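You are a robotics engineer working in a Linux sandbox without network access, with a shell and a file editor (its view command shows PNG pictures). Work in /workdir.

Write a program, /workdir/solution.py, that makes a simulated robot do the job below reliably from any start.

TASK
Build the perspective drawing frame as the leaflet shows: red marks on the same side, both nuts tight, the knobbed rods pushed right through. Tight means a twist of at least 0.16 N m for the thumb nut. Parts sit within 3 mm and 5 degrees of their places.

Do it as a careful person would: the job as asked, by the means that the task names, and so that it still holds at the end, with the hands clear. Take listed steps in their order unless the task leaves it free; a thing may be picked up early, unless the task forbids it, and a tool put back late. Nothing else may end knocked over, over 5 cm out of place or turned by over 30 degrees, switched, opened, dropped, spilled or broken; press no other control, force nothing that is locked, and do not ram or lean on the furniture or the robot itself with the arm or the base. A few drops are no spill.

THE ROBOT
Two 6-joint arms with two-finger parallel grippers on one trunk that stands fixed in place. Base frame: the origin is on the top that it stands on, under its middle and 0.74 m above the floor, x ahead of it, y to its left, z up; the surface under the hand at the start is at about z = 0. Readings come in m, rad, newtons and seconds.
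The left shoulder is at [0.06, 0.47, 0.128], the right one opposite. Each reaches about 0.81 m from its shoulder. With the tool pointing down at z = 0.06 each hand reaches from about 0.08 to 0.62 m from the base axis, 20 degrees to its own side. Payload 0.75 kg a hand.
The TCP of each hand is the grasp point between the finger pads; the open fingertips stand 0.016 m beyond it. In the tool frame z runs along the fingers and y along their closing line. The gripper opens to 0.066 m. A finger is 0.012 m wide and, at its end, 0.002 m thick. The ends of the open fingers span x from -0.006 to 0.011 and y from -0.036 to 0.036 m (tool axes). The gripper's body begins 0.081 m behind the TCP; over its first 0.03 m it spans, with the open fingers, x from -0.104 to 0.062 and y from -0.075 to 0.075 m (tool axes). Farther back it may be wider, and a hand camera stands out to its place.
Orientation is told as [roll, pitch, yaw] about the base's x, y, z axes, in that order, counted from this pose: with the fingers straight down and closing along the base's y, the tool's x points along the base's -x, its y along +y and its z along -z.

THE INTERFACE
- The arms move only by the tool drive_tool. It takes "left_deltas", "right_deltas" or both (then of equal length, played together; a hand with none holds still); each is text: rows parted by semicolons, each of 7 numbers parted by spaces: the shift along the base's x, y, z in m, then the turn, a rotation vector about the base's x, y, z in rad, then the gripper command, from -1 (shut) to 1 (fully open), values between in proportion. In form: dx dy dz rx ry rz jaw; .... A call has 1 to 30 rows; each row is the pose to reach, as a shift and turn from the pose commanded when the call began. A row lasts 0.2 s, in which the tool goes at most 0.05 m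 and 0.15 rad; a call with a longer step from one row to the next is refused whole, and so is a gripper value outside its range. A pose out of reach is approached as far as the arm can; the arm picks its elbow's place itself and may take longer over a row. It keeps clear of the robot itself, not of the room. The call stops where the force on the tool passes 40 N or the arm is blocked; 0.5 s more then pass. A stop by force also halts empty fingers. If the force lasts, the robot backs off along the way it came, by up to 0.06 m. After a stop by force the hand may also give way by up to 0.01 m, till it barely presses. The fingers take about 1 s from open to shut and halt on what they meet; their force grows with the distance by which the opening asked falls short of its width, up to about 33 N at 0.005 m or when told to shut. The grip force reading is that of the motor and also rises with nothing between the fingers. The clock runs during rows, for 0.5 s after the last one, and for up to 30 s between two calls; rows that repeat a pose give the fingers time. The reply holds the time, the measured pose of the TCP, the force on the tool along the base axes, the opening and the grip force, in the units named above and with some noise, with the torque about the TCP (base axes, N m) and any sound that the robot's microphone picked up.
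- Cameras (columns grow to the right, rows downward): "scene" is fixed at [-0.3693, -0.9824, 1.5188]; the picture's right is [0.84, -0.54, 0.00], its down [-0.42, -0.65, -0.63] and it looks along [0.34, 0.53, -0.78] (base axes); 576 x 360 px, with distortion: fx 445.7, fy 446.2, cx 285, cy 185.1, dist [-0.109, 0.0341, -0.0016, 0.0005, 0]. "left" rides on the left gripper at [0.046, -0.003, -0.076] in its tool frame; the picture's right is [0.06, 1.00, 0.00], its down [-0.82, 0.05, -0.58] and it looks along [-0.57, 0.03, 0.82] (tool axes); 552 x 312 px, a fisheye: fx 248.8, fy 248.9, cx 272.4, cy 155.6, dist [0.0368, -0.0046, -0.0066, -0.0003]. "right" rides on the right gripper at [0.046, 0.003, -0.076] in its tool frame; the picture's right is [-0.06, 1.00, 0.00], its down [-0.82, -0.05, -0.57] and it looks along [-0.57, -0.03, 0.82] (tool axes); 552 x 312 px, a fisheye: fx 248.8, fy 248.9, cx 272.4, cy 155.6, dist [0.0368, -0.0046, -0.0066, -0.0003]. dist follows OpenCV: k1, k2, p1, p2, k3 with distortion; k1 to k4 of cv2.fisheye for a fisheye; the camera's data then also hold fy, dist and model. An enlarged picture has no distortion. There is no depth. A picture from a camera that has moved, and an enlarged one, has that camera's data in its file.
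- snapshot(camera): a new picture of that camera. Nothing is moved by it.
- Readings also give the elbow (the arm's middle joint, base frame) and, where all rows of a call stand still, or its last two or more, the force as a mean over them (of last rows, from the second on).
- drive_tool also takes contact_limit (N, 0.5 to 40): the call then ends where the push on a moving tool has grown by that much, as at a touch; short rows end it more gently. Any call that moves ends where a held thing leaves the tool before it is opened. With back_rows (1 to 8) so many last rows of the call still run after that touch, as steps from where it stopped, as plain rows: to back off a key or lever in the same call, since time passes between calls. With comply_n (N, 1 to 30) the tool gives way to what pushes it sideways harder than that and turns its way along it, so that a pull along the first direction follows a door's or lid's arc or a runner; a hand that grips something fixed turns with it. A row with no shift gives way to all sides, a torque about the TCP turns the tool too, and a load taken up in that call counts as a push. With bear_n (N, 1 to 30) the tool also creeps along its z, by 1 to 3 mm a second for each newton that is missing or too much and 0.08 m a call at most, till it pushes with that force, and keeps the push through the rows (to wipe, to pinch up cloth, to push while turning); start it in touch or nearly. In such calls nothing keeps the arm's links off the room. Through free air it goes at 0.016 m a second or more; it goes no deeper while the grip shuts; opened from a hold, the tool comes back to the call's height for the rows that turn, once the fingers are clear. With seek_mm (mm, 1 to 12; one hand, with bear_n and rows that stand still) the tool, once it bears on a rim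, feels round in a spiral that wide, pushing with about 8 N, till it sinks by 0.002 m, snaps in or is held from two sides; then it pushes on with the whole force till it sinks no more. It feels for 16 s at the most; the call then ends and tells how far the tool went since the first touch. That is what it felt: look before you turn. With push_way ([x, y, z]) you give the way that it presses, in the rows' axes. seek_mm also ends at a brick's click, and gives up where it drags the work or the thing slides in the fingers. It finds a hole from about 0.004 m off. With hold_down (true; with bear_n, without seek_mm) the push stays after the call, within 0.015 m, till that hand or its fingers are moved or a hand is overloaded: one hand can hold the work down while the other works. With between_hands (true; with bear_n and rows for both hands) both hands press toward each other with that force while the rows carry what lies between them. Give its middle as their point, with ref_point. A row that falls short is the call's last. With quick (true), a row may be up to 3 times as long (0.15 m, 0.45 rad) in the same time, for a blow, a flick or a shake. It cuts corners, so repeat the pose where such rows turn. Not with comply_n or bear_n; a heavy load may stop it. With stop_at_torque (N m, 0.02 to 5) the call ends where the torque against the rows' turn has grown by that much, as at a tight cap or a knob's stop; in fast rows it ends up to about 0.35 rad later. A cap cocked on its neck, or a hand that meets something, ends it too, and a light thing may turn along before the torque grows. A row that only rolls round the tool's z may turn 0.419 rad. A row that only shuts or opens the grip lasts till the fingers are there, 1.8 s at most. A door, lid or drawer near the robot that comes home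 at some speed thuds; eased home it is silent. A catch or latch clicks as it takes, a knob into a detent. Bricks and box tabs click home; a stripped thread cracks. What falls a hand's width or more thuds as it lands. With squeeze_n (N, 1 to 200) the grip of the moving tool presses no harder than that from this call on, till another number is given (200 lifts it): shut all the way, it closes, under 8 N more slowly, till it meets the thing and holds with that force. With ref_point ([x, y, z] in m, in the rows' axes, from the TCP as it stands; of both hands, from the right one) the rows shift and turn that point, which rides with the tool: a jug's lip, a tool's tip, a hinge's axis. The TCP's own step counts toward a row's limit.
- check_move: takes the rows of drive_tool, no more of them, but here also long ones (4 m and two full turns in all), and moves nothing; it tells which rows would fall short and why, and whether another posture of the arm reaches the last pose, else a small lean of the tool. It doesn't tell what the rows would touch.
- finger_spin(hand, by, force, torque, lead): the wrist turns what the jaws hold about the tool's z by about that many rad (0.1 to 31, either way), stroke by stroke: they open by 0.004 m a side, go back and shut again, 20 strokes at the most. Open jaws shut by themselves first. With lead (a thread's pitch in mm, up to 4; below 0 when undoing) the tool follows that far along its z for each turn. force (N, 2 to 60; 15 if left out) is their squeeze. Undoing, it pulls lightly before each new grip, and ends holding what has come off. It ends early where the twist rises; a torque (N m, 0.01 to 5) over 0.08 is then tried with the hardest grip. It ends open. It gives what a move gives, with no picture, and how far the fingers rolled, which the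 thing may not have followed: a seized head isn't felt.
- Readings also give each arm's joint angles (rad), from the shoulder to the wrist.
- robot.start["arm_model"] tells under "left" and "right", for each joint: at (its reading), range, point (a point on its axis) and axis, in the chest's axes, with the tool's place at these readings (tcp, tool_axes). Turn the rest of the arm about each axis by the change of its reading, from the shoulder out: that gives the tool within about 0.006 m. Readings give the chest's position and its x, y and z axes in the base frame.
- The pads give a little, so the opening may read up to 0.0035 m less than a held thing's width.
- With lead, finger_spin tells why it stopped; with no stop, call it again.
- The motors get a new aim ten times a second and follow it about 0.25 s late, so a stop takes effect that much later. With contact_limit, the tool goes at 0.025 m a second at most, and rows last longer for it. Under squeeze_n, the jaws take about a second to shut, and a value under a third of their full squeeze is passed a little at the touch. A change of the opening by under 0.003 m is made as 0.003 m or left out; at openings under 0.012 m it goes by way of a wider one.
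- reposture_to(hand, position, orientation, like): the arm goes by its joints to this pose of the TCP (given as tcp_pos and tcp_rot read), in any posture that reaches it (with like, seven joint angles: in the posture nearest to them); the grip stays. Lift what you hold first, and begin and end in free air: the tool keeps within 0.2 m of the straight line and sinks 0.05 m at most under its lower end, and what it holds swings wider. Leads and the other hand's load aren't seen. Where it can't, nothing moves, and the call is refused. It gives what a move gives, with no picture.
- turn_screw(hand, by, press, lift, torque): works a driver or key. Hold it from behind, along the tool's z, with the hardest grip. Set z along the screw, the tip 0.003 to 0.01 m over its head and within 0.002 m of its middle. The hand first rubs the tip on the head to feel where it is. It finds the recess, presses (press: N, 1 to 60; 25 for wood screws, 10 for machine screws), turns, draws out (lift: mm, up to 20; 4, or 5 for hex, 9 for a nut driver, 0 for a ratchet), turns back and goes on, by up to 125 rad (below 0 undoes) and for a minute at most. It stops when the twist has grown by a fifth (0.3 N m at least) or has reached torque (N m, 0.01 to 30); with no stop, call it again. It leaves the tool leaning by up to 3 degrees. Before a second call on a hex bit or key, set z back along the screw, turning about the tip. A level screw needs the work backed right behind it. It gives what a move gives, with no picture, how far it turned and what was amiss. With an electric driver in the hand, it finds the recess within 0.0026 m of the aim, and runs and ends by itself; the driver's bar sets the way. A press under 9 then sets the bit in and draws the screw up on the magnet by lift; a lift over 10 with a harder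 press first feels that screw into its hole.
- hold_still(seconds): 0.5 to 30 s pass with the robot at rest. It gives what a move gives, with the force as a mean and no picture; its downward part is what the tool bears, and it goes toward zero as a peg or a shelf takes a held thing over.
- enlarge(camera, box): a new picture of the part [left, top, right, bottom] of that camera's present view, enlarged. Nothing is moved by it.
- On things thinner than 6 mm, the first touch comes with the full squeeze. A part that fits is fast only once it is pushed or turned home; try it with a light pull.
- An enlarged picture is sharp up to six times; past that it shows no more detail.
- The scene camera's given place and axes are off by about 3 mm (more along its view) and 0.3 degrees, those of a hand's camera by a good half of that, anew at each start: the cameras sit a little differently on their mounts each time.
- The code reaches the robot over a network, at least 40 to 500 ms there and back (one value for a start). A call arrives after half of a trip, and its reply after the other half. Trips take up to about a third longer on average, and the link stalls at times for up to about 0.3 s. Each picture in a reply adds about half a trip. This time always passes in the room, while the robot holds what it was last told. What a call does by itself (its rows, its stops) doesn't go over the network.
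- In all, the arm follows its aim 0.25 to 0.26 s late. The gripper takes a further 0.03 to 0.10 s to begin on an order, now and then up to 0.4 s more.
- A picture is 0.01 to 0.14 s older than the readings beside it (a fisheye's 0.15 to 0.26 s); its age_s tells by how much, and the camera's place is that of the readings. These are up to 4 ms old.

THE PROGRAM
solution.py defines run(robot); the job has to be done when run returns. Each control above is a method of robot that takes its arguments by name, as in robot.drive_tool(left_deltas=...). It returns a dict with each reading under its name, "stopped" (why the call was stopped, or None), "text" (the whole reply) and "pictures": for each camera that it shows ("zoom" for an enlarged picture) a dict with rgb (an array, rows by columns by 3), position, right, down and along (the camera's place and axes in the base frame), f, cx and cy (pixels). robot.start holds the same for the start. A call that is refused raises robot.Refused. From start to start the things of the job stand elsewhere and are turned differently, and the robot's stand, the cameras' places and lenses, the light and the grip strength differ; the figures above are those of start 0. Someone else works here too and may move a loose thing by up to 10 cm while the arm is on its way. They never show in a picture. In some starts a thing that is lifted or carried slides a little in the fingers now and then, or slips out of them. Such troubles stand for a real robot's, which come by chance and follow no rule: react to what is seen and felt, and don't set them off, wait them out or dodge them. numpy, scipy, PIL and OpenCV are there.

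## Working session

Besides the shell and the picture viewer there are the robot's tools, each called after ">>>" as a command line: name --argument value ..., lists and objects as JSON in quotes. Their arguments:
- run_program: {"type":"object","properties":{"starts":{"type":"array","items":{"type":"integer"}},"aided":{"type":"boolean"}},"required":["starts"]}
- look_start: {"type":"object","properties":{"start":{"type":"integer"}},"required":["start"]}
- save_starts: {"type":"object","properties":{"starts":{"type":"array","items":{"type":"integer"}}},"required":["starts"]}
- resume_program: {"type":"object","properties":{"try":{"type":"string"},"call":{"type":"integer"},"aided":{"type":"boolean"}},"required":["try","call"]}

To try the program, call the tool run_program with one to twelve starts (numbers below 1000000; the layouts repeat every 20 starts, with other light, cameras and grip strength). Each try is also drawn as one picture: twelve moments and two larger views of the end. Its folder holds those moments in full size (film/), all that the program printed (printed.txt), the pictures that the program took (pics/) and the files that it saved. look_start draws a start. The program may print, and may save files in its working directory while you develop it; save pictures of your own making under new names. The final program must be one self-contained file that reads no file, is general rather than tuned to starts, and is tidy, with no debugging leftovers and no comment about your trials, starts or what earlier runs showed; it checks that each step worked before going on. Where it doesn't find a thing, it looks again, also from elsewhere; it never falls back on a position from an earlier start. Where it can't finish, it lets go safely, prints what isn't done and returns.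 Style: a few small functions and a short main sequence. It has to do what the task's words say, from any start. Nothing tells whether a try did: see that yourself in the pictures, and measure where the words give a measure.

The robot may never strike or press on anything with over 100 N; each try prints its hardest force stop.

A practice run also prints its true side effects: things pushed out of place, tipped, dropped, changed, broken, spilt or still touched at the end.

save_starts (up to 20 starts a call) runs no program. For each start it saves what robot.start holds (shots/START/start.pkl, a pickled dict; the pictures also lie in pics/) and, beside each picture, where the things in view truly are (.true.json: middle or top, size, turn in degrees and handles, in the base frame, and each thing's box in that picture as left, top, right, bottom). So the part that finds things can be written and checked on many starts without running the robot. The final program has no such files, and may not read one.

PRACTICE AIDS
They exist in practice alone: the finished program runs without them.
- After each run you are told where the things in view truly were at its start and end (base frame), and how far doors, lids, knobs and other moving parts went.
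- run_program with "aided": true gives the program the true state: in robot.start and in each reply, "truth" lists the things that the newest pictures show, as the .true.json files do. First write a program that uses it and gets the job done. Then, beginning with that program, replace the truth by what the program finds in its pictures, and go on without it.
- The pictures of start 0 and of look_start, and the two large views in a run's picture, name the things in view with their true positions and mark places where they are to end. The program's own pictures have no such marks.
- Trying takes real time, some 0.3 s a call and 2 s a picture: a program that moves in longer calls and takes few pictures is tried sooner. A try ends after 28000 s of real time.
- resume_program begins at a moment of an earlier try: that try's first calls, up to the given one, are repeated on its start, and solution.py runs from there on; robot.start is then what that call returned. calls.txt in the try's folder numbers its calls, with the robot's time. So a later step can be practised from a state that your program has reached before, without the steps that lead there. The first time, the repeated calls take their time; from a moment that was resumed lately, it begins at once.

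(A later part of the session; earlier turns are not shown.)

```bash
cd /workdir; wc -l src/*.py; cat src/k_build.py
```

```text
    93 src/a_geom.py
    71 src/b_kin.py
   156 src/c_shape.py
   150 src/d_parts.py
   364 src/e_vision.py
   221 src/f_arm.py
    70 src/g_room.py
   235 src/h_world.py
   128 src/i_carry.py
   173 src/j_board.py
   386 src/k_build.py
    41 src/l_check.py
    96 src/m_main.py
  2184 total


# ---------------------------------------------------------------- handling the parts

Seat = collections.namedtuple("Seat", "parent pose mouths stride play")
FULL_GRIP, LIGHT_GRIP = 200, 12
IN_HAND = spread((1.5, 0.5, 1.5), (1, 2.5, 1))
SLID = spread((4, 0.5, 6), (1, 8, 1))
PECKS = np.array([(0, 0)] * 3 + sorted(itertools.product((0, -1, 1), repeat=2), key=norm)[1:] + [(-2, 0), (2, 0), (0, -2), (0, 2)])


def reach_for(world, arm, thing, hold):
    """Bring the open fingers round the thing, looking at it on the way."""
    world.park(world.other(arm))
    arm.jaw = min(hold.width + GAPE, OPEN)
    world.travel(arm, thing.world @ hold.pose @ shift(-Z * BACK))
    world.confirm(arm, thing, (thing.world @ hold.pose)[:3, 3], 0.55)
    back = -(thing.world @ hold.pose)[:3, 2] * 0.01
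    arm.settle(shift(back * 3.5) @ thing.world @ hold.pose, back)
    world.confirm(arm, thing, (thing.world @ hold.pose)[:3, 3], 0.35)
    end = thing.world @ hold.pose
    arm.go(arm.run_up(shift(back * 3) @ end, back) + arm.line(shift(back * 3) @ end, end, 0.006))
    if np.ptp(apply(thing.world, thing.shape.skin)[:, 2]) < 0.007:
        arm.glide(shift(-Z * 0.004) @ end, 0.002, push=np.r_[-2 * Z, 0, 0, 0])


def close_on(arm, part, width, squeeze):
    """Shut the fingers, which have to meet the part at its width."""
    arm.grip(0, squeeze_n=squeeze)
    if not max(width - 0.005, 0.0015) < arm.opening < width + 0.003:
        arm.grip(width + GAPE)
        arm.glide(arm.hand.T @ shift(-Z * BACK))
        raise Trouble(f"the fingers missed the {part.name}")


def fetch(world, part, carry):
    """Grip the part."""
    arm, hold, world.in_work = carry.arm, carry.hold, part
    reach_for(world, arm, part, hold)
    off = gap(np.eye(4), inv(arm.hand.T) @ part.world @ hold.pose)
    close_on(arm, part, hold.width, FULL_GRIP)
    part.origin = (part.parent, part.T)
    part.T, part.parent, arm.held = twist(off * (1, 0, 1, 0, 1, 0)) @ inv(hold.pose), arm.hand, part
    world.belief.reset(part, in_axes(part.T, IN_HAND))


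def pick_up(world, part, carry):
    fetch(world, part, carry)
    carry.arm.glide(shift(Z * LIFT) @ carry.arm.hand.T)


def let_go(world, arm, parent, T, doubt, back=BACK):
    """Open the fingers on a part that now stands at T on the parent, and draw the hand back."""
    part = arm.held
    arm.relax()
    arm.grip(arm.opening + GAPE if arm.holding else OPEN)
    part.T, part.parent, arm.held = T, parent, None
    world.belief.reset(part, doubt)
    arm.glide(arm.hand.T @ shift(-Z * back))


def look_at_held(world, view, part, loose):
    """Correct the pose of a part in the fingers, also if it has slid or swung; tells whether it was seen."""
    T = part.T
    for doubt, degrees in [(IN_HAND * loose, 0)] + [(SLID, degrees) for degrees in (0, 14, -14, 28, -28)]:
        part.T = turn(Y * degrees * DEG) @ T
        world.belief.loosen(part, in_axes(part.T, doubt))
        least = 0.75 if degrees else 0.6
        if world.fit(view, part, least).share >= least:
            return True
    part.T = T
    world.belief.reset(part, in_axes(T, IN_HAND))
    return False


def put_down(world, arm, goal):
    """Stand the held part on a flat top."""
    part = arm.held
    world.travel(arm, shift(Z * LIFT) @ goal @ inv(part.T))
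    view = arm.picture(goal[:3, 3], 0.6)
    world.fit(view, world.named("board")[0])
    look_at_held(world, view, part, 1.0)
    end = goal @ inv(part.T)
    arm.settle(shift(Z * 0.008) @ end, Z * 0.01)
    arm.glide(shift(-Z * 0.001) @ end, 0.003, push=np.r_[-2 * Z, 0, 0, 0])
    off = gap(goal, part.world)
    if norm(off[:3]) > 0.008:
        raise Trouble(f"the {part.name} does not come down where it should")
    spot = shift(off[:3] * (1, 1, 0)) @ goal
    let_go(world, arm, None, spot, in_axes(pose(spot[:3, :3]), spread((2, 2, 0), (0, 0, 2))))


def set_aside(world, part, planned):
    """Move a loose part to where planned bodies neither touch it nor wall it in; tells whether it was moved."""
    def safe(T):
        return merged(planned).apart(part.shape, T, 0.02) > 0.016 and plan_carry(world, part, T, [T], planned=planned).cost < limit

    limit = plan_carry(world, part, part.world, [part.world]).cost + 5
    if limit == np.inf or safe(part.world):
        return False
    for spots in free_spots(world, part, [rest_of(part)], part.middle, planned):
        spots = [spot @ twin for spot in spots if safe(spot) for twin in part.kind.twins]
        carry = spots and plan_carry(world, part, part.world, spots)
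        if carry and carry.cost < limit + 1:
            pick_up(world, part, carry)
            put_down(world, carry.arm, spots[carry.goal])
            return True
    return False


class Fitting:
    """A held part on its way into its seat, along its own z."""

    def __init__(self, world, arm, part, seat, twin):
        self.world, self.arm, self.part, self.seat, self.twin = world, arm, part, seat, twin
        self.tip = Z * part.shape.skin[:, 2].min()
        self.foot = part.shape.skin[part.shape.skin[:, 2] < self.tip[2] + 1e-4]
        self.slack = 3.5 * MM if part.name == "knobbed rod" else 1.5 * MM

    @property
    def goal(self):
        return self.seat.parent.world @ self.seat.pose @ self.twin

    @property
    def axis(self):
        return self.goal[:3, 2]

    @property
    def entrance(self):
        return apply(self.goal, self.tip + Z * self.seat.mouths[0])

    @property
    def short(self):
        """How far the part has yet to go, at the point of its foot that lags most."""
        return apply(inv(self.goal) @ self.part.world, self.foot)[:, 2].max() - self.tip[2]

    def hand_at(self, short, aside=(0, 0)):
        return self.goal @ shift((*aside, short)) @ inv(self.part.T)

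    def push(self, force):
        return np.r_[-force * self.axis, 0, 0, 0]

    def look(self, half_angle, loose):
        """Correct the poses of the part and its seat; tells whether both were seen."""
        eye, grip = self.arm.camera.world[:3, 3], self.arm.hand.T[:3, 3]
        view = self.arm.picture(eye + unit(self.entrance - eye) + unit(grip - eye) * (half_angle > 0.4), half_angle)
        marks = self.seat.parent.chain()[::-1] + [t for t in self.world.things if t.built and t.name in ("upright", "rail")]
        found = [self.world.fit(view, mark).share >= 0.6 for mark in dict.fromkeys(marks) if mark is not self.part]
        if "rod" in self.part.name and self.short > self.seat.mouths[0]:
            look_at_held(self.world, view, self.part, loose)
            swing_to_tip(view, self.part, grip)
        return look_at_held(self.world, view, self.part, loose) and any(found)

    def line_up(self, mouth):
        """Bring the part just before a mouth of its seat."""
        guided = mouth < self.seat.mouths[0]
        self.arm.settle(self.hand_at(mouth + 0.001 + 2 * self.slack), self.axis * 0.009, apply(self.part.T, self.tip) * (not guided))

    def past(self, mouth):
        return self.short < mouth - self.slack

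    def enter(self, mouth):
        """Peck at a mouth and round it, till the part goes in."""
        if self.short > mouth + 2 * HOVER:
            self.arm.glide(self.hand_at(mouth + HOVER))
            self.look(0.6, 1.0)
        for count, aside in enumerate(PECKS * self.seat.stride):
            for half_angle, loose in ((0.6, 0.3), (0.3, 0.05)) if count % 4 == 0 else ((0.35, 0.5),):
                self.line_up(mouth)
                self.look(half_angle, loose)
            start, end = self.hand_at(mouth + 2 * self.slack, aside), self.hand_at(mouth - 0.0035 - self.slack, aside)
            self.arm.thrust(start, self.axis * 0.009, end, 0.002)
            if self.past(mouth - 0.0005):
                return True
        return False

    def wiggle(self, force, radius):
        """Circle under a push, so that the part frees itself where it has caught."""
        short, turns = self.short, np.linspace(0, 1, 24)
        ring = radius * np.minimum(4 * turns, 1)[:, None] * np.column_stack([np.cos(4.5 * math.pi * turns), np.sin(4.5 * math.pi * turns)])
        self.arm.go([self.arm.joints_for(self.hand_at(short, aside)) for aside in [*ring, ring[-1] / 2, (0, 0)]], self.push(force))

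    def press_home(self):
        """Push the part in, freeing it where it catches; tells whether it is seen to be home."""
        for force, radius in ((3, 0), (5, 0), (6, 0.003), (6, 0.006), (9, 0.006), (9, 0.003), (12, 0)):
            if not all(self.past(mouth) or self.enter(mouth) for mouth in self.seat.mouths):
                return False
            if radius:
                self.wiggle(force - 1, radius)
            self.arm.glide(self.hand_at(0), 0.005, push=self.push(force))
            self.look(0.6, 1.0)
            if self.short < self.slack + 0.001 * (force > 3):
                return True
        return False

    def finish(self):
        """Bring the part home, let go, and see that it stays."""
        if not self.press_home():
            raise Trouble(f"the {self.part.name} does not go into its seat")
        let_go(self.world, self.arm, self.seat.parent, self.seat.pose, self.seat.play)
        self.world.confirm(self.arm, self.part, self.entrance, 0.6)

    def back_out(self):
        """Draw the part out of its seat."""
        self.arm.relax()
        self.arm.glide(shift(self.axis * max(self.seat.mouths[0] + HOVER - self.short, 0)) @ self.arm.hand.T, push=self.push(0))


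# ---------------------------------------------------------------- the thumb nuts

WRIST_ROLL, PITCH, THREAD, NUT_GAPE = 2.8, 1 * MM, 6.8 * MM, 50 * MM
TIGHT, WRIST_FRICTION, MARGIN = 0.16, 0.12, 0.06


def leave_nut(fitting, height, back=0.02):
    """Let go of the nut, which stands this high over its seat."""
    seat = fitting.seat
    let_go(fitting.world, fitting.arm, seat.parent, seat.pose @ shift(Z * height), seat.play, back)


def grip_nut(fitting, roll, squeeze):
    """Roll the wrist and take a new grip on the nut, which is on its stud."""
    arm, nut = fitting.arm, fitting.part
    arm.jaw = NUT_GAPE
    arm.roll(roll)
    fitting.world.confirm(arm, nut, nut.middle, 0.4)
    heading = turn(Z * (yaw_of(inv(nut.world) @ arm.hand.T) - math.pi))
    arm.settle(nut.world @ at(0, 0, 20) @ heading @ pose(DOWN), fitting.axis * 0.012)
    close_on(arm, nut, 24 * MM, squeeze)
    nut.attach(arm.hand)
    arm.held = nut
    arm.glide(shift(-Z * PITCH) @ arm.hand.T, push=fitting.push(1))


def tighten(arm):
    """Turn on in small steps till the twist is ample or the knurl starts to slip; tells whether the nut is tight."""
    felt, narrowest = [0, 0, 0], arm.opening
    while len(felt) < 45 and felt[-3] < TIGHT + WRIST_FRICTION + MARGIN and arm.opening < narrowest + 0.45 * MM:
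        if arm.roll(0.035):
            break
        felt, narrowest = sorted(felt + [arm.twist]), min(narrowest, arm.opening)
        note('      tw %.2f' % arm.twist, 'q6 %.1f' % (arm.hand.q[5] / DEG), arm.reply.get('sound'), arm.opening)
    return felt[-3] > TIGHT + WRIST_FRICTION


def run_down(fitting, height):
    """Spin the held nut down with a light grip, and tighten it with the full one on the same flats of its knurl."""
    arm = fitting.arm
    for _ in range(14):
        first = arm.rolled
        seated = arm.roll(WRIST_ROLL - first, 0.25, stop_at_torque=0.05)
        height = max(height - (arm.rolled - first) / (2 * math.pi) * PITCH, 0)
        note('   stroke', f1(fitting.off), 'op', arm.opening, 'tw %.2f' % arm.twist, 'height %.1f' % (height * 1e3), seated)
        leave_nut(fitting, height)
        if seated:
            grip_nut(fitting, -math.pi * (arm.rolled > 0.5), FULL_GRIP)
            if tighten(arm):
                if height > 2.5 * MM:
                    note('TIGHT TOO HIGH')
                return leave_nut(fitting, 0, BACK)
            leave_nut(fitting, height)
        grip_nut(fitting, -WRIST_ROLL - arm.rolled, LIGHT_GRIP)
    leave_nut(fitting, height, BACK)
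    raise Trouble("a nut does not get tight")


def screw_on(fitting):
    """Set the held nut on its stud and screw it down."""
    mouth = fitting.seat.mouths[0]
    for half_angle in (0.6, 0.3):
        fitting.line_up(mouth)
        fitting.look(half_angle, 0.1)
    fitting.arm.thrust(fitting.hand_at(mouth + 0.003), fitting.axis * 0.009, fitting.hand_at(mouth - 0.005), 0.002)
    fitting.arm.grip(0, squeeze_n=LIGHT_GRIP)
    run_down(fitting, THREAD)


# ---------------------------------------------------------------- building

def seat_poses(part, seat):
    return seat.parent.world @ seat.pose @ part.kind.twins


def held_plan(world, arm, goals, depth):
    """How the part can be brought to one of the goal poses as it is held."""
    return plan_carry(world, arm.held, None, goals, depth, [arm], [Hold(inv(arm.held.T), arm.opening + 0.002, 0)])


def fit_in(world, arm, seat):
    """Put the held part into the seat."""
    part, carry = arm.held, held_plan(world, arm, seat_poses(arm.held, seat), seat.mouths[0])
    if carry.arm is None:
        raise Trouble(f"the {part.name} cannot be brought to its seat as it is held")
    fitting = Fitting(world, arm, part, seat, part.kind.twins[carry.goal])
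    if part.name == "nut":
        fitting.twin = turn(Z * (SIDE[arm.side] * arm.joints_for(fitting.hand_at(0))[5] + WRIST_ROLL)) @ fitting.twin
    world.travel(arm, fitting.hand_at(seat.mouths[0] + HOVER))
    if not fitting.look(0.6, 1.0):
        raise Trouble(f"the {part.name} or its seat cannot be seen")
    try:
        screw_on(fitting) if part.name == "nut" else fitting.finish()
    except Trouble:
        if arm.holding and part.name == "nut":
            leave_nut(fitting, THREAD / 2, BACK)
        elif arm.holding:
            fitting.back_out()
        raise


def push_home(world, part, seat, ways=None):
    """Take a new grip on a part that is on its way into its seat, and finish."""
    short = norm(part.T[:3, 3] - seat.pose[:3, 3])
    carry = plan_carry(world, part, part.world, seat_poses(part, seat)[:1], short, ways=ways)
    if carry.arm is None:
        raise Trouble(f"the {part.name} cannot be gripped to push it home")
    fetch(world, part, carry)
    fitting = Fitting(world, carry.arm, part, seat, np.eye(4))
    try:
        run_down(fitting, short) if part.name == "nut" else fitting.finish()
    except Trouble:
        if carry.arm.holding:
            let_go(world, carry.arm, seat.parent, inv(seat.parent.world) @ part.world, spread(2, 1))
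        raise


def best_carry(world, parts, seat, ways):
    plans = [(plan_carry(world, part, part.world, seat_poses(part, seat), seat.mouths[0], ways=ways), part) for part in parts]
    return min(plans, key=lambda plan: plan[0].cost)


def leave_at(world, arm, parent, T):
    """Leave the held part at this pose on the parent: in a hole of the stand, or resting on a top."""
    if parent and parent.name == "stand":
        fit_in(world, arm, Seat(parent, T, [30 * MM - apply(T, arm.held.shape.skin)[:, 2].min()], 1 * MM, spread(0.5, 2)))
    else:
        put_down(world, arm, parent.world @ T if parent else T)


def take_one(world, parts, seats, ways):
    """Pick up the part that is best placed for one of the seats; if none is, move one to a better place first."""
    for _ in range(4):
        for seat in seats:
            carry, part = best_carry(world, parts, seat, ways)
            if carry.arm:
                pick_up(world, part, carry)
                return carry.arm
        relays = [(plan_relay(world, part, seat_poses(part, seats[0]), seats[0].mouths[0], ways), part) for part in parts]
        relay, part = min(relays, key=lambda plan: plan[0].cost)
        if not relay.carry:
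            break
        pick_up(world, part, relay.carry)
        leave_at(world, relay.carry.arm, relay.parent, relay.pose)
    raise Trouble(f"no way is found to bring a {parts[0].name} to its seat")


def install(world, name, *seats):
    """Build in one part of this name, from whatever state an earlier attempt has left. A second seat lies halfway in."""
    parts, home = [part for part in world.named(name) if not part.built], seats[0]
    ways = [hold for hold in KINDS[name].holds if name != "nut" or hold.pose[2, 2] < -0.999]
    part, seat = next((part for part in parts if part.parent is home.parent), None), None
    if part is None:
        arm = next((arm for arm in world.arms if arm.held), None) or take_one(world, parts, seats, ways)
        part = arm.held
        seat = next((seat for seat in seats if held_plan(world, arm, seat_poses(part, seat), seat.mouths[0]).arm), home)
        fit_in(world, arm, seat)
    if seat is not home:
        push_home(world, part, home, ways)
    part.seat = home


def steps(world):
    """The leaflet's steps: the name of a part, its seat, and a seat halfway in for a part that may need a new grip there."""
    board, post = world.named("board")[0], world.named("post")[0]
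    sagging = in_axes(at(0, 0, -99), spread((0.4, 0.4, 4), (2, 4, 0)))
    for x in (91, -91):
        yield "upright", Seat(board, at(x, 65, 37), [24 * MM], 0.6 * MM, spread((0.4, 0.4, 0.2), (0.4, 0.4, 1.5)))
    for x in (40, 0, -40):
        yield "rod", Seat(board, at(x, 75, 13), [24 * MM], 1.5 * MM, spread(0.3, (2.5, 2.5, 0)))
    yield "rail", Seat(board, at(0, 69, 157), [24 * MM], 1.5 * MM, spread(0.4, 1))
    for upright in sorted(world.named("upright"), key=lambda upright: -upright.T[0, 3]):
        yield "nut", Seat(upright, at(0, 0, 136), [8.5 * MM], 0.8 * MM, spread((0.3, 0.3, 1), (0.5, 0.5, 0)))
    for z in (77, 117):
        yield ("knobbed rod", Seat(board, at(-110, 65, 0) @ lying(z), [212 * MM, 30 * MM], 1.6 * MM, spread((0.4, 0.4, 3), (0.2, 0.2, 0))),
               Seat(board, at(-8, 65, 0) @ lying(z), [110 * MM], 1.6 * MM, sagging))
    yield "post", Seat(board, at(0, -75, 25), [14 * MM], 0.6 * MM, spread(0.4, 1))
    yield "peep sight", Seat(post, at(0, 0, 31.8), [16 * MM], 0.6 * MM, spread(0.4, 1))
```

```bash
cd /workdir; cat src/f_arm.py
```

```text
# ---------------------------------------------------------------- one arm

OPEN = 0.066
RUN_UP, MOST_SAG = 0.014, 0.015
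DROOP = np.array([0, 42, 30, 100, 100, 0]) * 1e-3
STIFFNESS = np.array([82.0, 205.0, 236.0, 54.0, 68.0, 23.0])


class Trouble(Exception):
    """A step did not work out."""


def levers(side, q):
    """The lever that the hand's weight has about each joint."""
    T, points, axes = arm_frames(side, q)
    return (np.cross(apply(T, -0.1 * Z) - points, -Z) * axes).sum(1)


def dead_band(side, q):
    """How far friction makes each joint trail its command."""
    return np.array([5, max(30 * abs(levers(side, q)[1]) - 2.5, 4), 7, 1.5, 1.5, 4]) * 1e-3


class Hand(Body):
    """The true pose of a hand, from its joint readings and from what these are off by."""

    jitter = spread(0.15, 0.03)

    def __init__(self, side):
        super().__init__(side + " hand")
        self.side, self.error, self.q = side, np.zeros(10), np.zeros(6)

    def error_basis(self, q):
        """Joint errors for each unknown: six offsets, and sag in step with the hand's weight."""
        load = levers(self.side, q) / (1, 0.4, 0.3, 0.1, 0.1, 1)
        return np.hstack([np.eye(6), np.diag(load)[:, 1:5]])

    def read(self, q):
        self.q, self.true_q = q, q + self.error_basis(q) @ self.error
        self.T = arm_frames(self.side, self.true_q)[0]

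    def reading_for(self, true_q):
        return true_q - self.error_basis(true_q) @ self.error

    def rates(self):
        R = self.T[:3, :3]
        return block_diag(R.T, R.T) @ jacobian(self.side, self.true_q) @ self.error_basis(self.q)

    def correct(self, change):
        self.error = self.error + change
        self.read(self.q)


class Arm:
    """Drives one arm, allowing for the friction and softness of its joints."""

    def __init__(self, robot, side, belief):
        self.robot, self.side, self.belief = robot, side, belief
        self.hand, self.sag_doubt, self.stopped = Hand(side), 0.0, None
        mount = inv(read_pose(robot.start, side)) @ camera_pose(robot.start["pictures"][side])
        self.camera = Body("camera", T=mount, parent=self.hand)
        belief.reset(self.hand, np.diag(np.array([1.5, 1.5, 1.5, 2, 2, 2, 0.8, 0.8, 0.8, 0.8]) * DEG) ** 2)
        belief.reset(self.camera, spread(2, 0.2))
        self.jaw, self.held = OPEN, None
        self.hand.read(read_joints(robot.start, side))
        self.update(robot.start)
        self.resume()

    def update(self, reply):
        self.reply, self.opening = reply, reply[self.side + "_opening"]
        self.force = np.array(reply[self.side + "_force"], float)
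        q = read_joints(reply, self.side)
        travel = norm(q - self.hand.q)
        self.belief.loosen(self.hand, np.diag([1] * 6 + [0] * 4) * (0.12 * DEG) ** 2 * (travel + 0.01))
        self.sag_doubt += 10 * travel
        self.hand.read(q)
        self.hand.shape = hand_shape(round(self.opening / MM * 2) / 2)

    @property
    def holding(self):
        return self.held is not None and self.opening > 0.0015

    def joints_for(self, T):
        """Joint angles for a pose; at the joints' limits, those that bring the hand, or what it holds, closest to it."""
        error, point = self.hand.true_q - self.hand.q, self.held.T if self.held else np.eye(4)
        low, high = JOINT_LOW + np.maximum(error, 0) + 0.02, JOINT_HIGH + np.minimum(error, 0) - 0.02
        q = joint_angles(self.side, T)
        if (np.clip(q, low, high) == q).all():
            return q
        nearest = least_squares(lambda q: gap(arm_frames(self.side, q)[0] @ point, T @ point) * np.repeat([1, 0.05], 3),
                                np.clip(q, low, high), bounds=(low, high))
        if norm(nearest.fun) > 0.012:
            raise Trouble(f"a pose is out of the {self.side} arm's reach")
        return nearest.x

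    def play(self, rows, **options):
        text = "; ".join(" ".join(f"{v:.5f}" for v in (*row, self.jaw / OPEN * 2 - 1)) for row in rows)
        self.update(self.robot.drive_tool(**{self.side + "_deltas": text}, **options))
        self.aim, self.stopped = moved(self.aim, rows[-1]), self.reply["stopped"]
        if self.stopped or "out of reach" in self.reply["text"]:
            self.resume()
        return self.stopped

    def send(self, poses, **options):
        """Play commanded poses, in as many calls as they need. Returns why it stopped, if it did."""
        rows, last = [], self.aim
        for T in poses:
            d = gap(last, T)
            count = int(max(norm(d[:3]) / 0.045, norm(d[3:]) / 0.14)) + 1
            rows += [moved(last, d * (k + 1) / count) for k in range(count)]
            last = T
        for first in range(0, len(rows), 30):
            if self.play([gap(self.aim, T) for T in rows[first:first + 30]], **options):
                break
        return self.stopped

    def roll(self, by, step=0.4, **options):
        """Turn the hand about its own z. Returns why it stopped, if it did."""
        angles = np.r_[np.linspace(0, by, int(abs(by) / step) + 2)[1:], by]
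        return self.play([np.r_[0, 0, 0, self.aim[:3, 2] * a] for a in angles], **options)

    @property
    def rolled(self):
        return SIDE[self.side] * self.hand.q[5]

    @property
    def twist(self):
        """The torque with which the hand turns about its z, the wrist's friction included."""
        return -float(self.hand.T[:3, 2] @ self.reply[self.side + "_torque"])

    def droop(self, q):
        return DROOP * levers(self.side, q) + self.sag

    def resume(self):
        """Command the pose that the hand is at, so that it is known again after the robot has chosen one by itself."""
        self.sag, self.sag_doubt = np.zeros(6), 1.0
        self.aim = arm_frames(self.side, np.clip(self.hand.q - self.droop(self.hand.q), -3.04, 3.04))[0]
        turned = Rotation.from_matrix(self.aim[:3, :3] @ DOWN).as_euler("xyz")
        with contextlib.suppress(self.robot.Refused):
            self.update(self.robot.reposture_to(hand=self.side, position=self.aim[:3, 3].tolist(), orientation=turned.tolist(),
                                                like=list(self.reply[self.side + "_joint angles"])))

    def follow(self, joints, push=None):
        """Go through true joint angles, leading each joint by its dead band and by its share of a push.
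        Without a push, the hand is taken to be free, and what it misses its goal by is allowed for from then on."""
        last, run, poses = self.hand.q.copy(), np.zeros(6), []
        band = dead_band(self.side, last)
        rest = 0.5 * np.clip(joint_angles(self.side, self.aim) + self.droop(last) - last, -band, band)
        for q, wrench in zip(map(self.hand.reading_for, joints), np.broadcast_to(0.0 if push is None else push, (len(joints), 6))):
            step = (q - last) * (np.abs(q - last) > 1e-3)
            run, last = np.where(step * run < 0, step, run + step), last + step
            lead = np.where(run, np.sign(run) * dead_band(self.side, q), rest) + jacobian(self.side, q).T @ wrench / STIFFNESS
            poses.append(arm_frames(self.side, q + lead - self.droop(q))[0])
        stopped = self.send(poses + poses[-1:])
        if push is None and not stopped:
            gain = self.sag_doubt / (self.sag_doubt + 1)
            self.sag = np.clip(self.sag + gain * (np.abs(run) > 0.7 * RUN_UP) * (self.hand.q - q), -MOST_SAG, MOST_SAG)
            self.sag_doubt = gain + 0.2
        return stopped

    def line(self, start, end, step):
        """Joint angles along a straight way that ends gently."""
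        d = gap(start, end)
        count = int(max(norm(d[:3]) / step, norm(d[3:]) / (4 * step))) + 1
        return [self.joints_for(moved(start, d * k / count)) for k in (*range(1, count), count - 0.3, count)]

    def go(self, joints, push=None):
        """A move that has to go through."""
        stopped = self.follow(joints, push)
        if stopped:
            raise Trouble(f"the {self.side} arm was stopped: {stopped}")

    def glide(self, T, step=0.008, push=None):
        self.go(self.line(self.hand.T, T, step), push)

    def run_up(self, T, back):
        """Joint angles that lead to a pose from a shift farther back, such that no joint has to start from rest at the end."""
        goal = self.joints_for(T)
        run = goal - self.joints_for(shift(back) @ T)
        run = np.where(run > -1e-3, np.maximum(run, RUN_UP), np.minimum(run, -RUN_UP))
        return self.line(self.hand.T, shift(back) @ T, 0.01) + [goal - run * share for share in (1, 1, 0.65, 0.3, 0.1, 0)]

    def settle(self, T, back, tip=(0, 0, 0)):
        """Come to a pose from farther back, and again till the tip (in the hand's axes) is close to its line."""
        for _ in range(3):
            self.go(self.run_up(T, back))
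            if norm(np.cross(apply(T, tip) - apply(self.hand.T, tip), unit(back))) < 1.6 * MM:
                break

    def thrust(self, T, back, end, step, push=np.zeros(6)):
        """Come to a pose from farther back, and go on to the end pose without a halt."""
        self.go(self.run_up(T, back) + self.line(T, end, step), push)

    def rise(self, height):
        """Go up to this height, drawing in toward the shoulder as far as the reach asks."""
        up = shift(Z * max(height - self.hand.T[2, 3], 0)) @ self.hand.T
        inward = (shoulder(self.side) - up[:3, 3]) * (1, 1, 0)
        poses = [shift(inward * share) @ up for share in np.arange(0, 0.5, 0.05)]
        self.glide(next((T for T in poses if within_limits(joint_angles(self.side, T), 0.1)), self.hand.T), 0.02)

    def relax(self):
        """Stop pressing on whatever the hand touches."""
        self.follow([self.hand.true_q], np.zeros(6))

    def grip(self, width, **options):
        self.jaw = float(np.clip(width, 0, OPEN))
        self.send([self.aim], **options)

    def picture(self, point, half_angle):
        """An enlarged picture from the hand's camera toward a point."""
        ray = unit(apply(inv(self.camera.world), point))
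        lens = self.robot.start["pictures"][self.side]
        height, width = lens["rgb"].shape[:2]
        u, v = unit(ray[:2]) * angle(ray, Z) * lens["f"] + (lens["cx"], lens["cy"])
        half = half_angle * lens["f"]
        u, v = np.clip(u, half, width - half), np.clip(v, 4, height - 4)
        tall = min(half, v, height - v)
        box = [int(round(k)) for k in (u - half, v - tall, u + half, v + tall)]
        return View(self.robot.enlarge(camera=self.side, box=box)["pictures"]["zoom"], self.camera)
```

```bash
cd /workdir; cat src/d_parts.py; cat src/l_check.py; cat src/m_main.py
```

```text
# ---------------------------------------------------------------- the parts (millimetres)

def board_shape():
    shape = Shape().box((-120, -100, 8), (120, 100, 25), lambda m: m[1] == 100 and m[2] > 20 or (m[2], m[1]) == (25, 0))
    shape.box((-120, 40, 25), (120, 100, 37), lambda m: m[2] == 25 and m[1] != 40)
    for s in (-1, 1):
        shape.line((120 * s, -100, 25), (120 * s, 40, 25), Z, X * s).slot(91 * s, 65, 37, 14, 18)
    for x in (-40, 0, 40):
        shape.ring((x, 75, 37), Z, 4.2, hole=True)
    return shape.slot(0, -75, 25, 14.4, 10.4)


def stand_shape():
    return Shape().box((-100, -60, 0), (100, 60, 30), lambda m: m[2] == 0).slot(60, 35, 30, 14.4, 10.4)


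def rest_shape():
    shape = Shape().box((-85, -45, 0), (85, 45, 5), lambda m: m[2] < 5)
    for s in (-1, 1):
        shape.box((75 * s - 5, -45, 5), (75 * s + 5, 45, 23.5), lambda m: m[2] == 5)
    return shape


def upright_shape():
    shape = Shape().box((-11, -13, 0), (11, 13, 120)).box((-6.6, -8.6, -24), (6.6, 8.6, 0), lambda m: m[2] == 0)
    for s, z in itertools.product((-1, 1), (40, 80)):
        shape.ring((11 * s, 0, z), X * s, 6)
    return shape.tube((0, 0, 120), (0, 0, 143), 3).ring((0, 0, 144.5), Z, 2.6)


def pointed_shape(length):
    shape = Shape().tube((0, 0, 5), (0, 0, length), 2.5).tube((0, 0, 0), (0, 0, 5), 1.1, 2.5)
    return shape.ring((0, 0, 0), -Z, 1.1, walls=True).ring((0, 0, 5), -Z, 2.5, walls=True)


def rod_shape():
    return pointed_shape(153).tube((0, 0, 153), (0, 0, 158), 2.5, 1.1).ring((0, 0, 158), Z, 1.1, walls=True)


def rail_shape():
    shape = Shape().box((-108, -17, 0), (108, 17, 16))
    for x, y, r in ((-91, -4, 3.3), (91, -4, 3.3), (-40, 6, 2.8), (0, 6, 2.8), (40, 6, 2.8)):
        shape.ring((x, y, 16), Z, r, hole=True)
    return shape.outline([(-30, -17, 16), (30, -17, 16), (30, -9, 16), (-30, -9, 16)], Z)


def nut_shape():
    shape = Shape().tube((0, 0, 8.5), (0, 0, 16.5), 11.7).tube((0, 0, 0), (0, 0, 8.5), 7)
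    shape.solid(np.vstack([circle((0, 0, 17), Z, 11, 12), [(0, 0, 10)]]))
    return shape.ring((0, 0, 17), Z, 11.25).ring((0, 0, 17), Z, 3.12, hole=True).ring((0, 0, 8.5), -Z, 11.7, walls=True)


def knobbed_shape():
    shape = pointed_shape(212).tube((0, 0, 212), (0, 0, 230), 7.5)
    return shape.ring((0, 0, 212), -Z, 7.5, walls=True).ring((0, 0, 230), Z, 7.5, walls=True)


def post_shape():
    shape = Shape().box((-11, -8, 0), (11, 8, 47)).box((-6.9, -4.9, -14), (6.9, 4.9, 0), lambda m: m[2] == 0)
    return shape.slot(0, 0, 47, 12.6, 5.8)


def peep_shape():
    shape = Shape().box((-6, -2.5, 0), (6, 2.5, 24), lambda m: m[2] == 24)
    shape.solid(np.vstack([circle((0, y, 40), Y, 18, 16) for y in (-2.5, 2.5)]))
    for s in (-1, 1):
        shape.ring((0, 2.5 * s, 40), Y * s, 18, walls=True)
    return shape


def leaflet_shape():
    corners = [(x, y, z) for x in (-210, 210) for y, z in ((-96, 0), (46, 265), (96, 0))]
    return Shape().solid(corners).outline([corners[k] for k in (0, 1, 4, 3)], unit((0, -265, 142)), hole=-1)


def robot_shape():
    shape = Shape().tube((0, 0, 0), (0, 0, 80), 53).tube((0, 0, 80), (0, 0, 135), 36).tube((0, 0, 135), (0, 0, 600), 22)
    for side in SIDE:
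        foot = shoulder(side) / MM * (1, 1, 0)
        shape.tube(foot, foot + Z * 25, 108, 80).tube(foot, foot + Z * 160, 75)
    return shape


@functools.cache
def hand_shape(opening_mm):
    """The gripper's body, camera and fingers, with the fingertips' outlines as the camera sees them."""
    shape = Shape().block((-34, -75, -114), (36, 75, -81)).block((-104, -28, -155), (0, 28, -90))
    shape.block((25, -24, -105), (64, 24, -62)).block((-42, -42, -225), (42, 42, -110))
    rings = ((16.1, -1.1, 8.9, -0.1, 1.5), (-25, -16, 16.8, 4, 20.3), (-81, -30, 26, 9, 42))
    for s in (-1, 1):
        tip, mid, root = ([(x, s * (opening_mm / 2 + y), z) for x in (x0, x1) for y in (y0, y1)] for z, x0, x1, y0, y1 in rings)
        shape.solid(tip + mid).solid(mid + root)
        shape.line(tip[2], tip[0], -Z, dark=Y * s).line(tip[0], mid[0], -Z, dark=Y * s).line(tip[3], mid[3], -Z, dark=-X)
    return shape


Hold = collections.namedtuple("Hold", "pose width cost")
Kind = collections.namedtuple("Kind", "shape twins rests holds")


def at(x, y, z):
    return shift(np.array([x, y, z]) * MM)


def spins(count):
    return np.array([turn(Z * k * 2 * math.pi / count) for k in range(count)])


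def lying(height, spin=0):
    return at(0, 0, height) @ turn(Y * 90 * DEG) @ turn(Z * spin * DEG)


def holds(places, widths, tilts, pad=np.eye(4)):
    """Ways to grip a part from above at a point of the pads. The widths go evenly round it; a tilt brings the camera nearer to its foot."""
    return [Hold(at(*place) @ spin @ turn(-Y * tilt * DEG) @ pose(DOWN) @ inv(pad), width * MM, cost + tilt_cost)
            for place, cost in places.items() for spin, width in zip(spins(len(widths)), widths) if width
            for tilt, tilt_cost in tilts.items()]


TILTS = {0: 0, 8: 0.1, 16: 0.5, 24: 1.5, 32: 3, -8: 1}
ACROSS, PINCH = {-60: 7.5, -75: 7, -90: 7}, at(3.9, 0, 13.6)
KINDS = {
    "board": Kind(board_shape(), spins(1), [np.eye(4)], []),
    "leaflet": Kind(leaflet_shape(), spins(1), [np.eye(4)], []),
    "stand": Kind(stand_shape(), spins(1), [np.eye(4)], []),
    "rest": Kind(rest_shape(), spins(1), [np.eye(4)], []),
    "upright": Kind(upright_shape(), spins(2), [lying(11), lying(13, 90)],
                    holds({(0, 0, 97): 0, (0, 0, 70): 0.5}, [26, 22] * 2, TILTS | ACROSS)),
    "rod": Kind(rod_shape(), spins(16), [lying(2.5)], holds({(0, 0, 135): 0, (0, 0, 110): 0.5}, [5] * 16, TILTS)
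                + holds({(0, 0, 140): 0, (0, 0, 110): 0.5}, [5] * 2, {-75: 7.5, -90: 7}, PINCH)),
    "rail": Kind(rail_shape(), spins(1), [np.eye(4)],
                 holds({(x, 0, 21): abs(x) / 20 for x in range(-60, 61, 20)}, [34, 0] * 2, {0: 0, 12: 0.5, -12: 0.5, 24: 1.5, -24: 1.5})),
    "nut": Kind(nut_shape(), spins(16), [np.eye(4)], holds({(0, 0, 22): 0}, [24] * 16, {0: 0, 15: 1, 30: 2})),
    "knobbed rod": Kind(knobbed_shape(), spins(4), [lying(5)],
                        holds({(0, 0, 222.5): 0}, [15] * 4, {-38: 0.5, -45: 0, -53: 0.3, -60: 1}, at(3.5, 0, 10))
                        + holds({(0, 0, 150): 0, (0, 0, 180): 0}, [5] * 4, {-70: 0, -80: 0.5, -90: 1}, at(3, 0, 8))),
    "post": Kind(post_shape(), spins(2), [at(0, 0, 14), lying(11), lying(8, 90)],
                 holds({(0, 0, 33): 0}, [16, 22] * 2, TILTS | ACROSS | {45: 5, 60: 6}, at(2, 0, 7))),
    "peep sight": Kind(peep_shape(), spins(2), [lying(2.5, 90)],
                       holds({(0, 0, 50): 0}, [5, 0] * 2, TILTS | {0: 1.5, 8: 1}) + holds({(0, 0, 46): 4}, [0, 36] * 2, TILTS)
                       + holds({(0, 0, 40): 0}, [0, 36] * 2, {45: 8, 60: 7.5, -45: 8} | ACROSS, PINCH)),
}
STOCK = {
    "stand": [("upright", at(x, 35, 30)) for x in (-70, -5)] + [("rod", at(x, -35, 6)) for x in (-75, -30, 15)]
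    + [("peep sight", at(65, -35, 14))],
    "rest": [("knobbed rod", at(-112, y, 0) @ lying(20.5)) for y in (-25, 25)],
}
STAND_HOLES = STOCK["stand"] + [("post", at(60, 35, 30))]


# ---------------------------------------------------------------- checking the work

ASTRAY = {"upright": spread((0.2, 0.2, 0.3), (1, 0.2, 1)), "rail": spread((0.3, 2, 0.2), (1, 0, 0.3)),
          "nut": spread((0.2, 0.2, 1), 0), "knobbed rod": spread((0.2, 1, 3), (0.2, 0, 0)), "rod": spread(0.2, (1, 1, 0)),
          "post": spread((0.2, 0.2, 2), 0.5), "peep sight": spread((0.2, 0.2, 2), 1)}
INSPECTION = (((95, 65, 115), (0.5, -0.55, 0.65)), ((-80, 65, 115), (-0.5, -0.55, 0.65)), ((0, -75, 55), (0.6, 0.2, 0.75)))
TOLERANCE = 1.8 * MM


def stray(part):
    """How far a part that is built in stands from its place."""
    middle = part.shape.skin.mean(0)
    return norm(apply(part.T, middle) - apply(part.seat.pose, middle))


def inspect(world):
    """Look the frame over; gives the parts that are off their places."""
    board, parts = world.named("board")[0], [thing for thing in world.things if thing.built]
    for part in parts:
        world.belief.loosen(part, ASTRAY[part.name])
    for point, (x, y, z) in INSPECTION:
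        sides = [board.T[:3, :3] @ side for side in ((x, y, z), (x, -y, z))]
        view = world.look_from(apply(board.T, np.multiply(point, MM)), sides, 0.2, 0.6)
        world.belief.loosen(board, spread((1, 1, 0), (0, 0, 0.4)))
        for thing in [board] + parts:
            world.fit(view, thing)
    note('INSPECT', *[f'{p.name[:3]}{f1(apply(p.T, p.shape.skin.mean(0)) - apply(p.seat.pose, p.shape.skin.mean(0)))}' for p in parts])
    return [part for part in parts if part.name in ("knobbed rod", "post", "peep sight", "rail") and stray(part) > TOLERANCE]


def true_up(world):
    """Press home what has shifted since it was built in; the rail comes last, as it sets the frame upright."""
    for _ in range(4):
        strays = inspect(world)
        if not strays:
            return
        for part in sorted(strays, key=lambda part: part.name == "rail"):
            push_home(world, part, part.seat)
    raise Trouble("not in place: " + ", ".join(part.name for part in strays))


# ---------------------------------------------------------------- when something goes wrong

ATTEMPTS = 6


def put_back(world, arm):
    """Return the held part to where it was taken from, or else leave it at some other place."""
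    part = arm.held
    for parent, T in itertools.chain([part.origin], places(world, part)):
        goals = (parent.world @ T if parent else T) @ part.kind.twins
        carry = held_plan(world, arm, goals, 0)
        if carry.arm:
            return leave_at(world, arm, parent, T @ part.kind.twins[carry.goal])
    raise Trouble(f"no place is found for the {part.name}")


def find_again(world, thing, views):
    """Whether the pictures show the thing: where it was, or resting elsewhere on the table or the board's slab."""
    search, heights = Search(world, thing, views), (0, 25 * MM) if thing.kind.holds else (0,)
    return search.stays() or not thing.built and search.finds([shift(Z * h) @ rest for rest in thing.kind.rests for h in heights])


def look_again(world):
    """Look the table over anew, and search for what is no longer where it was."""
    doubted, views = [thing for thing in world.things if thing.parent is None or thing is world.in_work], []
    for stations in (SURVEY, SECOND_SURVEY):
        views += world.survey(stations)
        doubted = [thing for thing in doubted if not find_again(world, thing, views)]
        if all(thing.built or thing.name == "leaflet" for thing in doubted):
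            return
    raise Trouble("lost: " + ", ".join(thing.name for thing in doubted))


def recover(world, keep):
    """Get ready for a new attempt, with the part still in the hand if it is to be kept."""
    for arm in world.arms:
        if arm.held and not arm.holding:
            arm.held.parent, arm.held.T = arm.held.origin
            world.belief.reset(arm.held, spread(2, 2))
            arm.held = None
        if arm.held and keep:
            return
        if arm.held:
            put_back(world, arm)
        arm.rise(HIGH)
    look_again(world)


def persist(world, action, *args):
    """Do an action, with a few new attempts if it fails."""
    for attempt in range(ATTEMPTS):
        try:
            if attempt:
                recover(world, keep=action is install and attempt % 2 == 1)
            return action(world, *args)
        except Trouble:
            if attempt == ATTEMPTS - 1:
                raise


def withdraw(world):
    """Leave the hands empty and clear of the work."""
    for arm in world.arms:
        try:
            if arm.holding:
                put_back(world, arm)
            arm.jaw = OPEN
            world.park(arm)
        except Trouble as trouble:
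            print("The hand is not clear:", trouble)


def bring_board(world):
    """Push the board to where both hands reach all of it."""
    for _ in range(24):
        if not persist(world, move_board):
            break


def build(world):
    for step in itertools.islice(steps(world), sum(thing.built for thing in world.things), None):
        persist(world, install, *step)


def run(robot):
    world = World(robot)
    try:
        find_all(world)
        bring_board(world)
        build(world)
        persist(world, true_up)
    except (Trouble, robot.Refused) as trouble:
        print("Not done:", trouble)
    withdraw(world)
```

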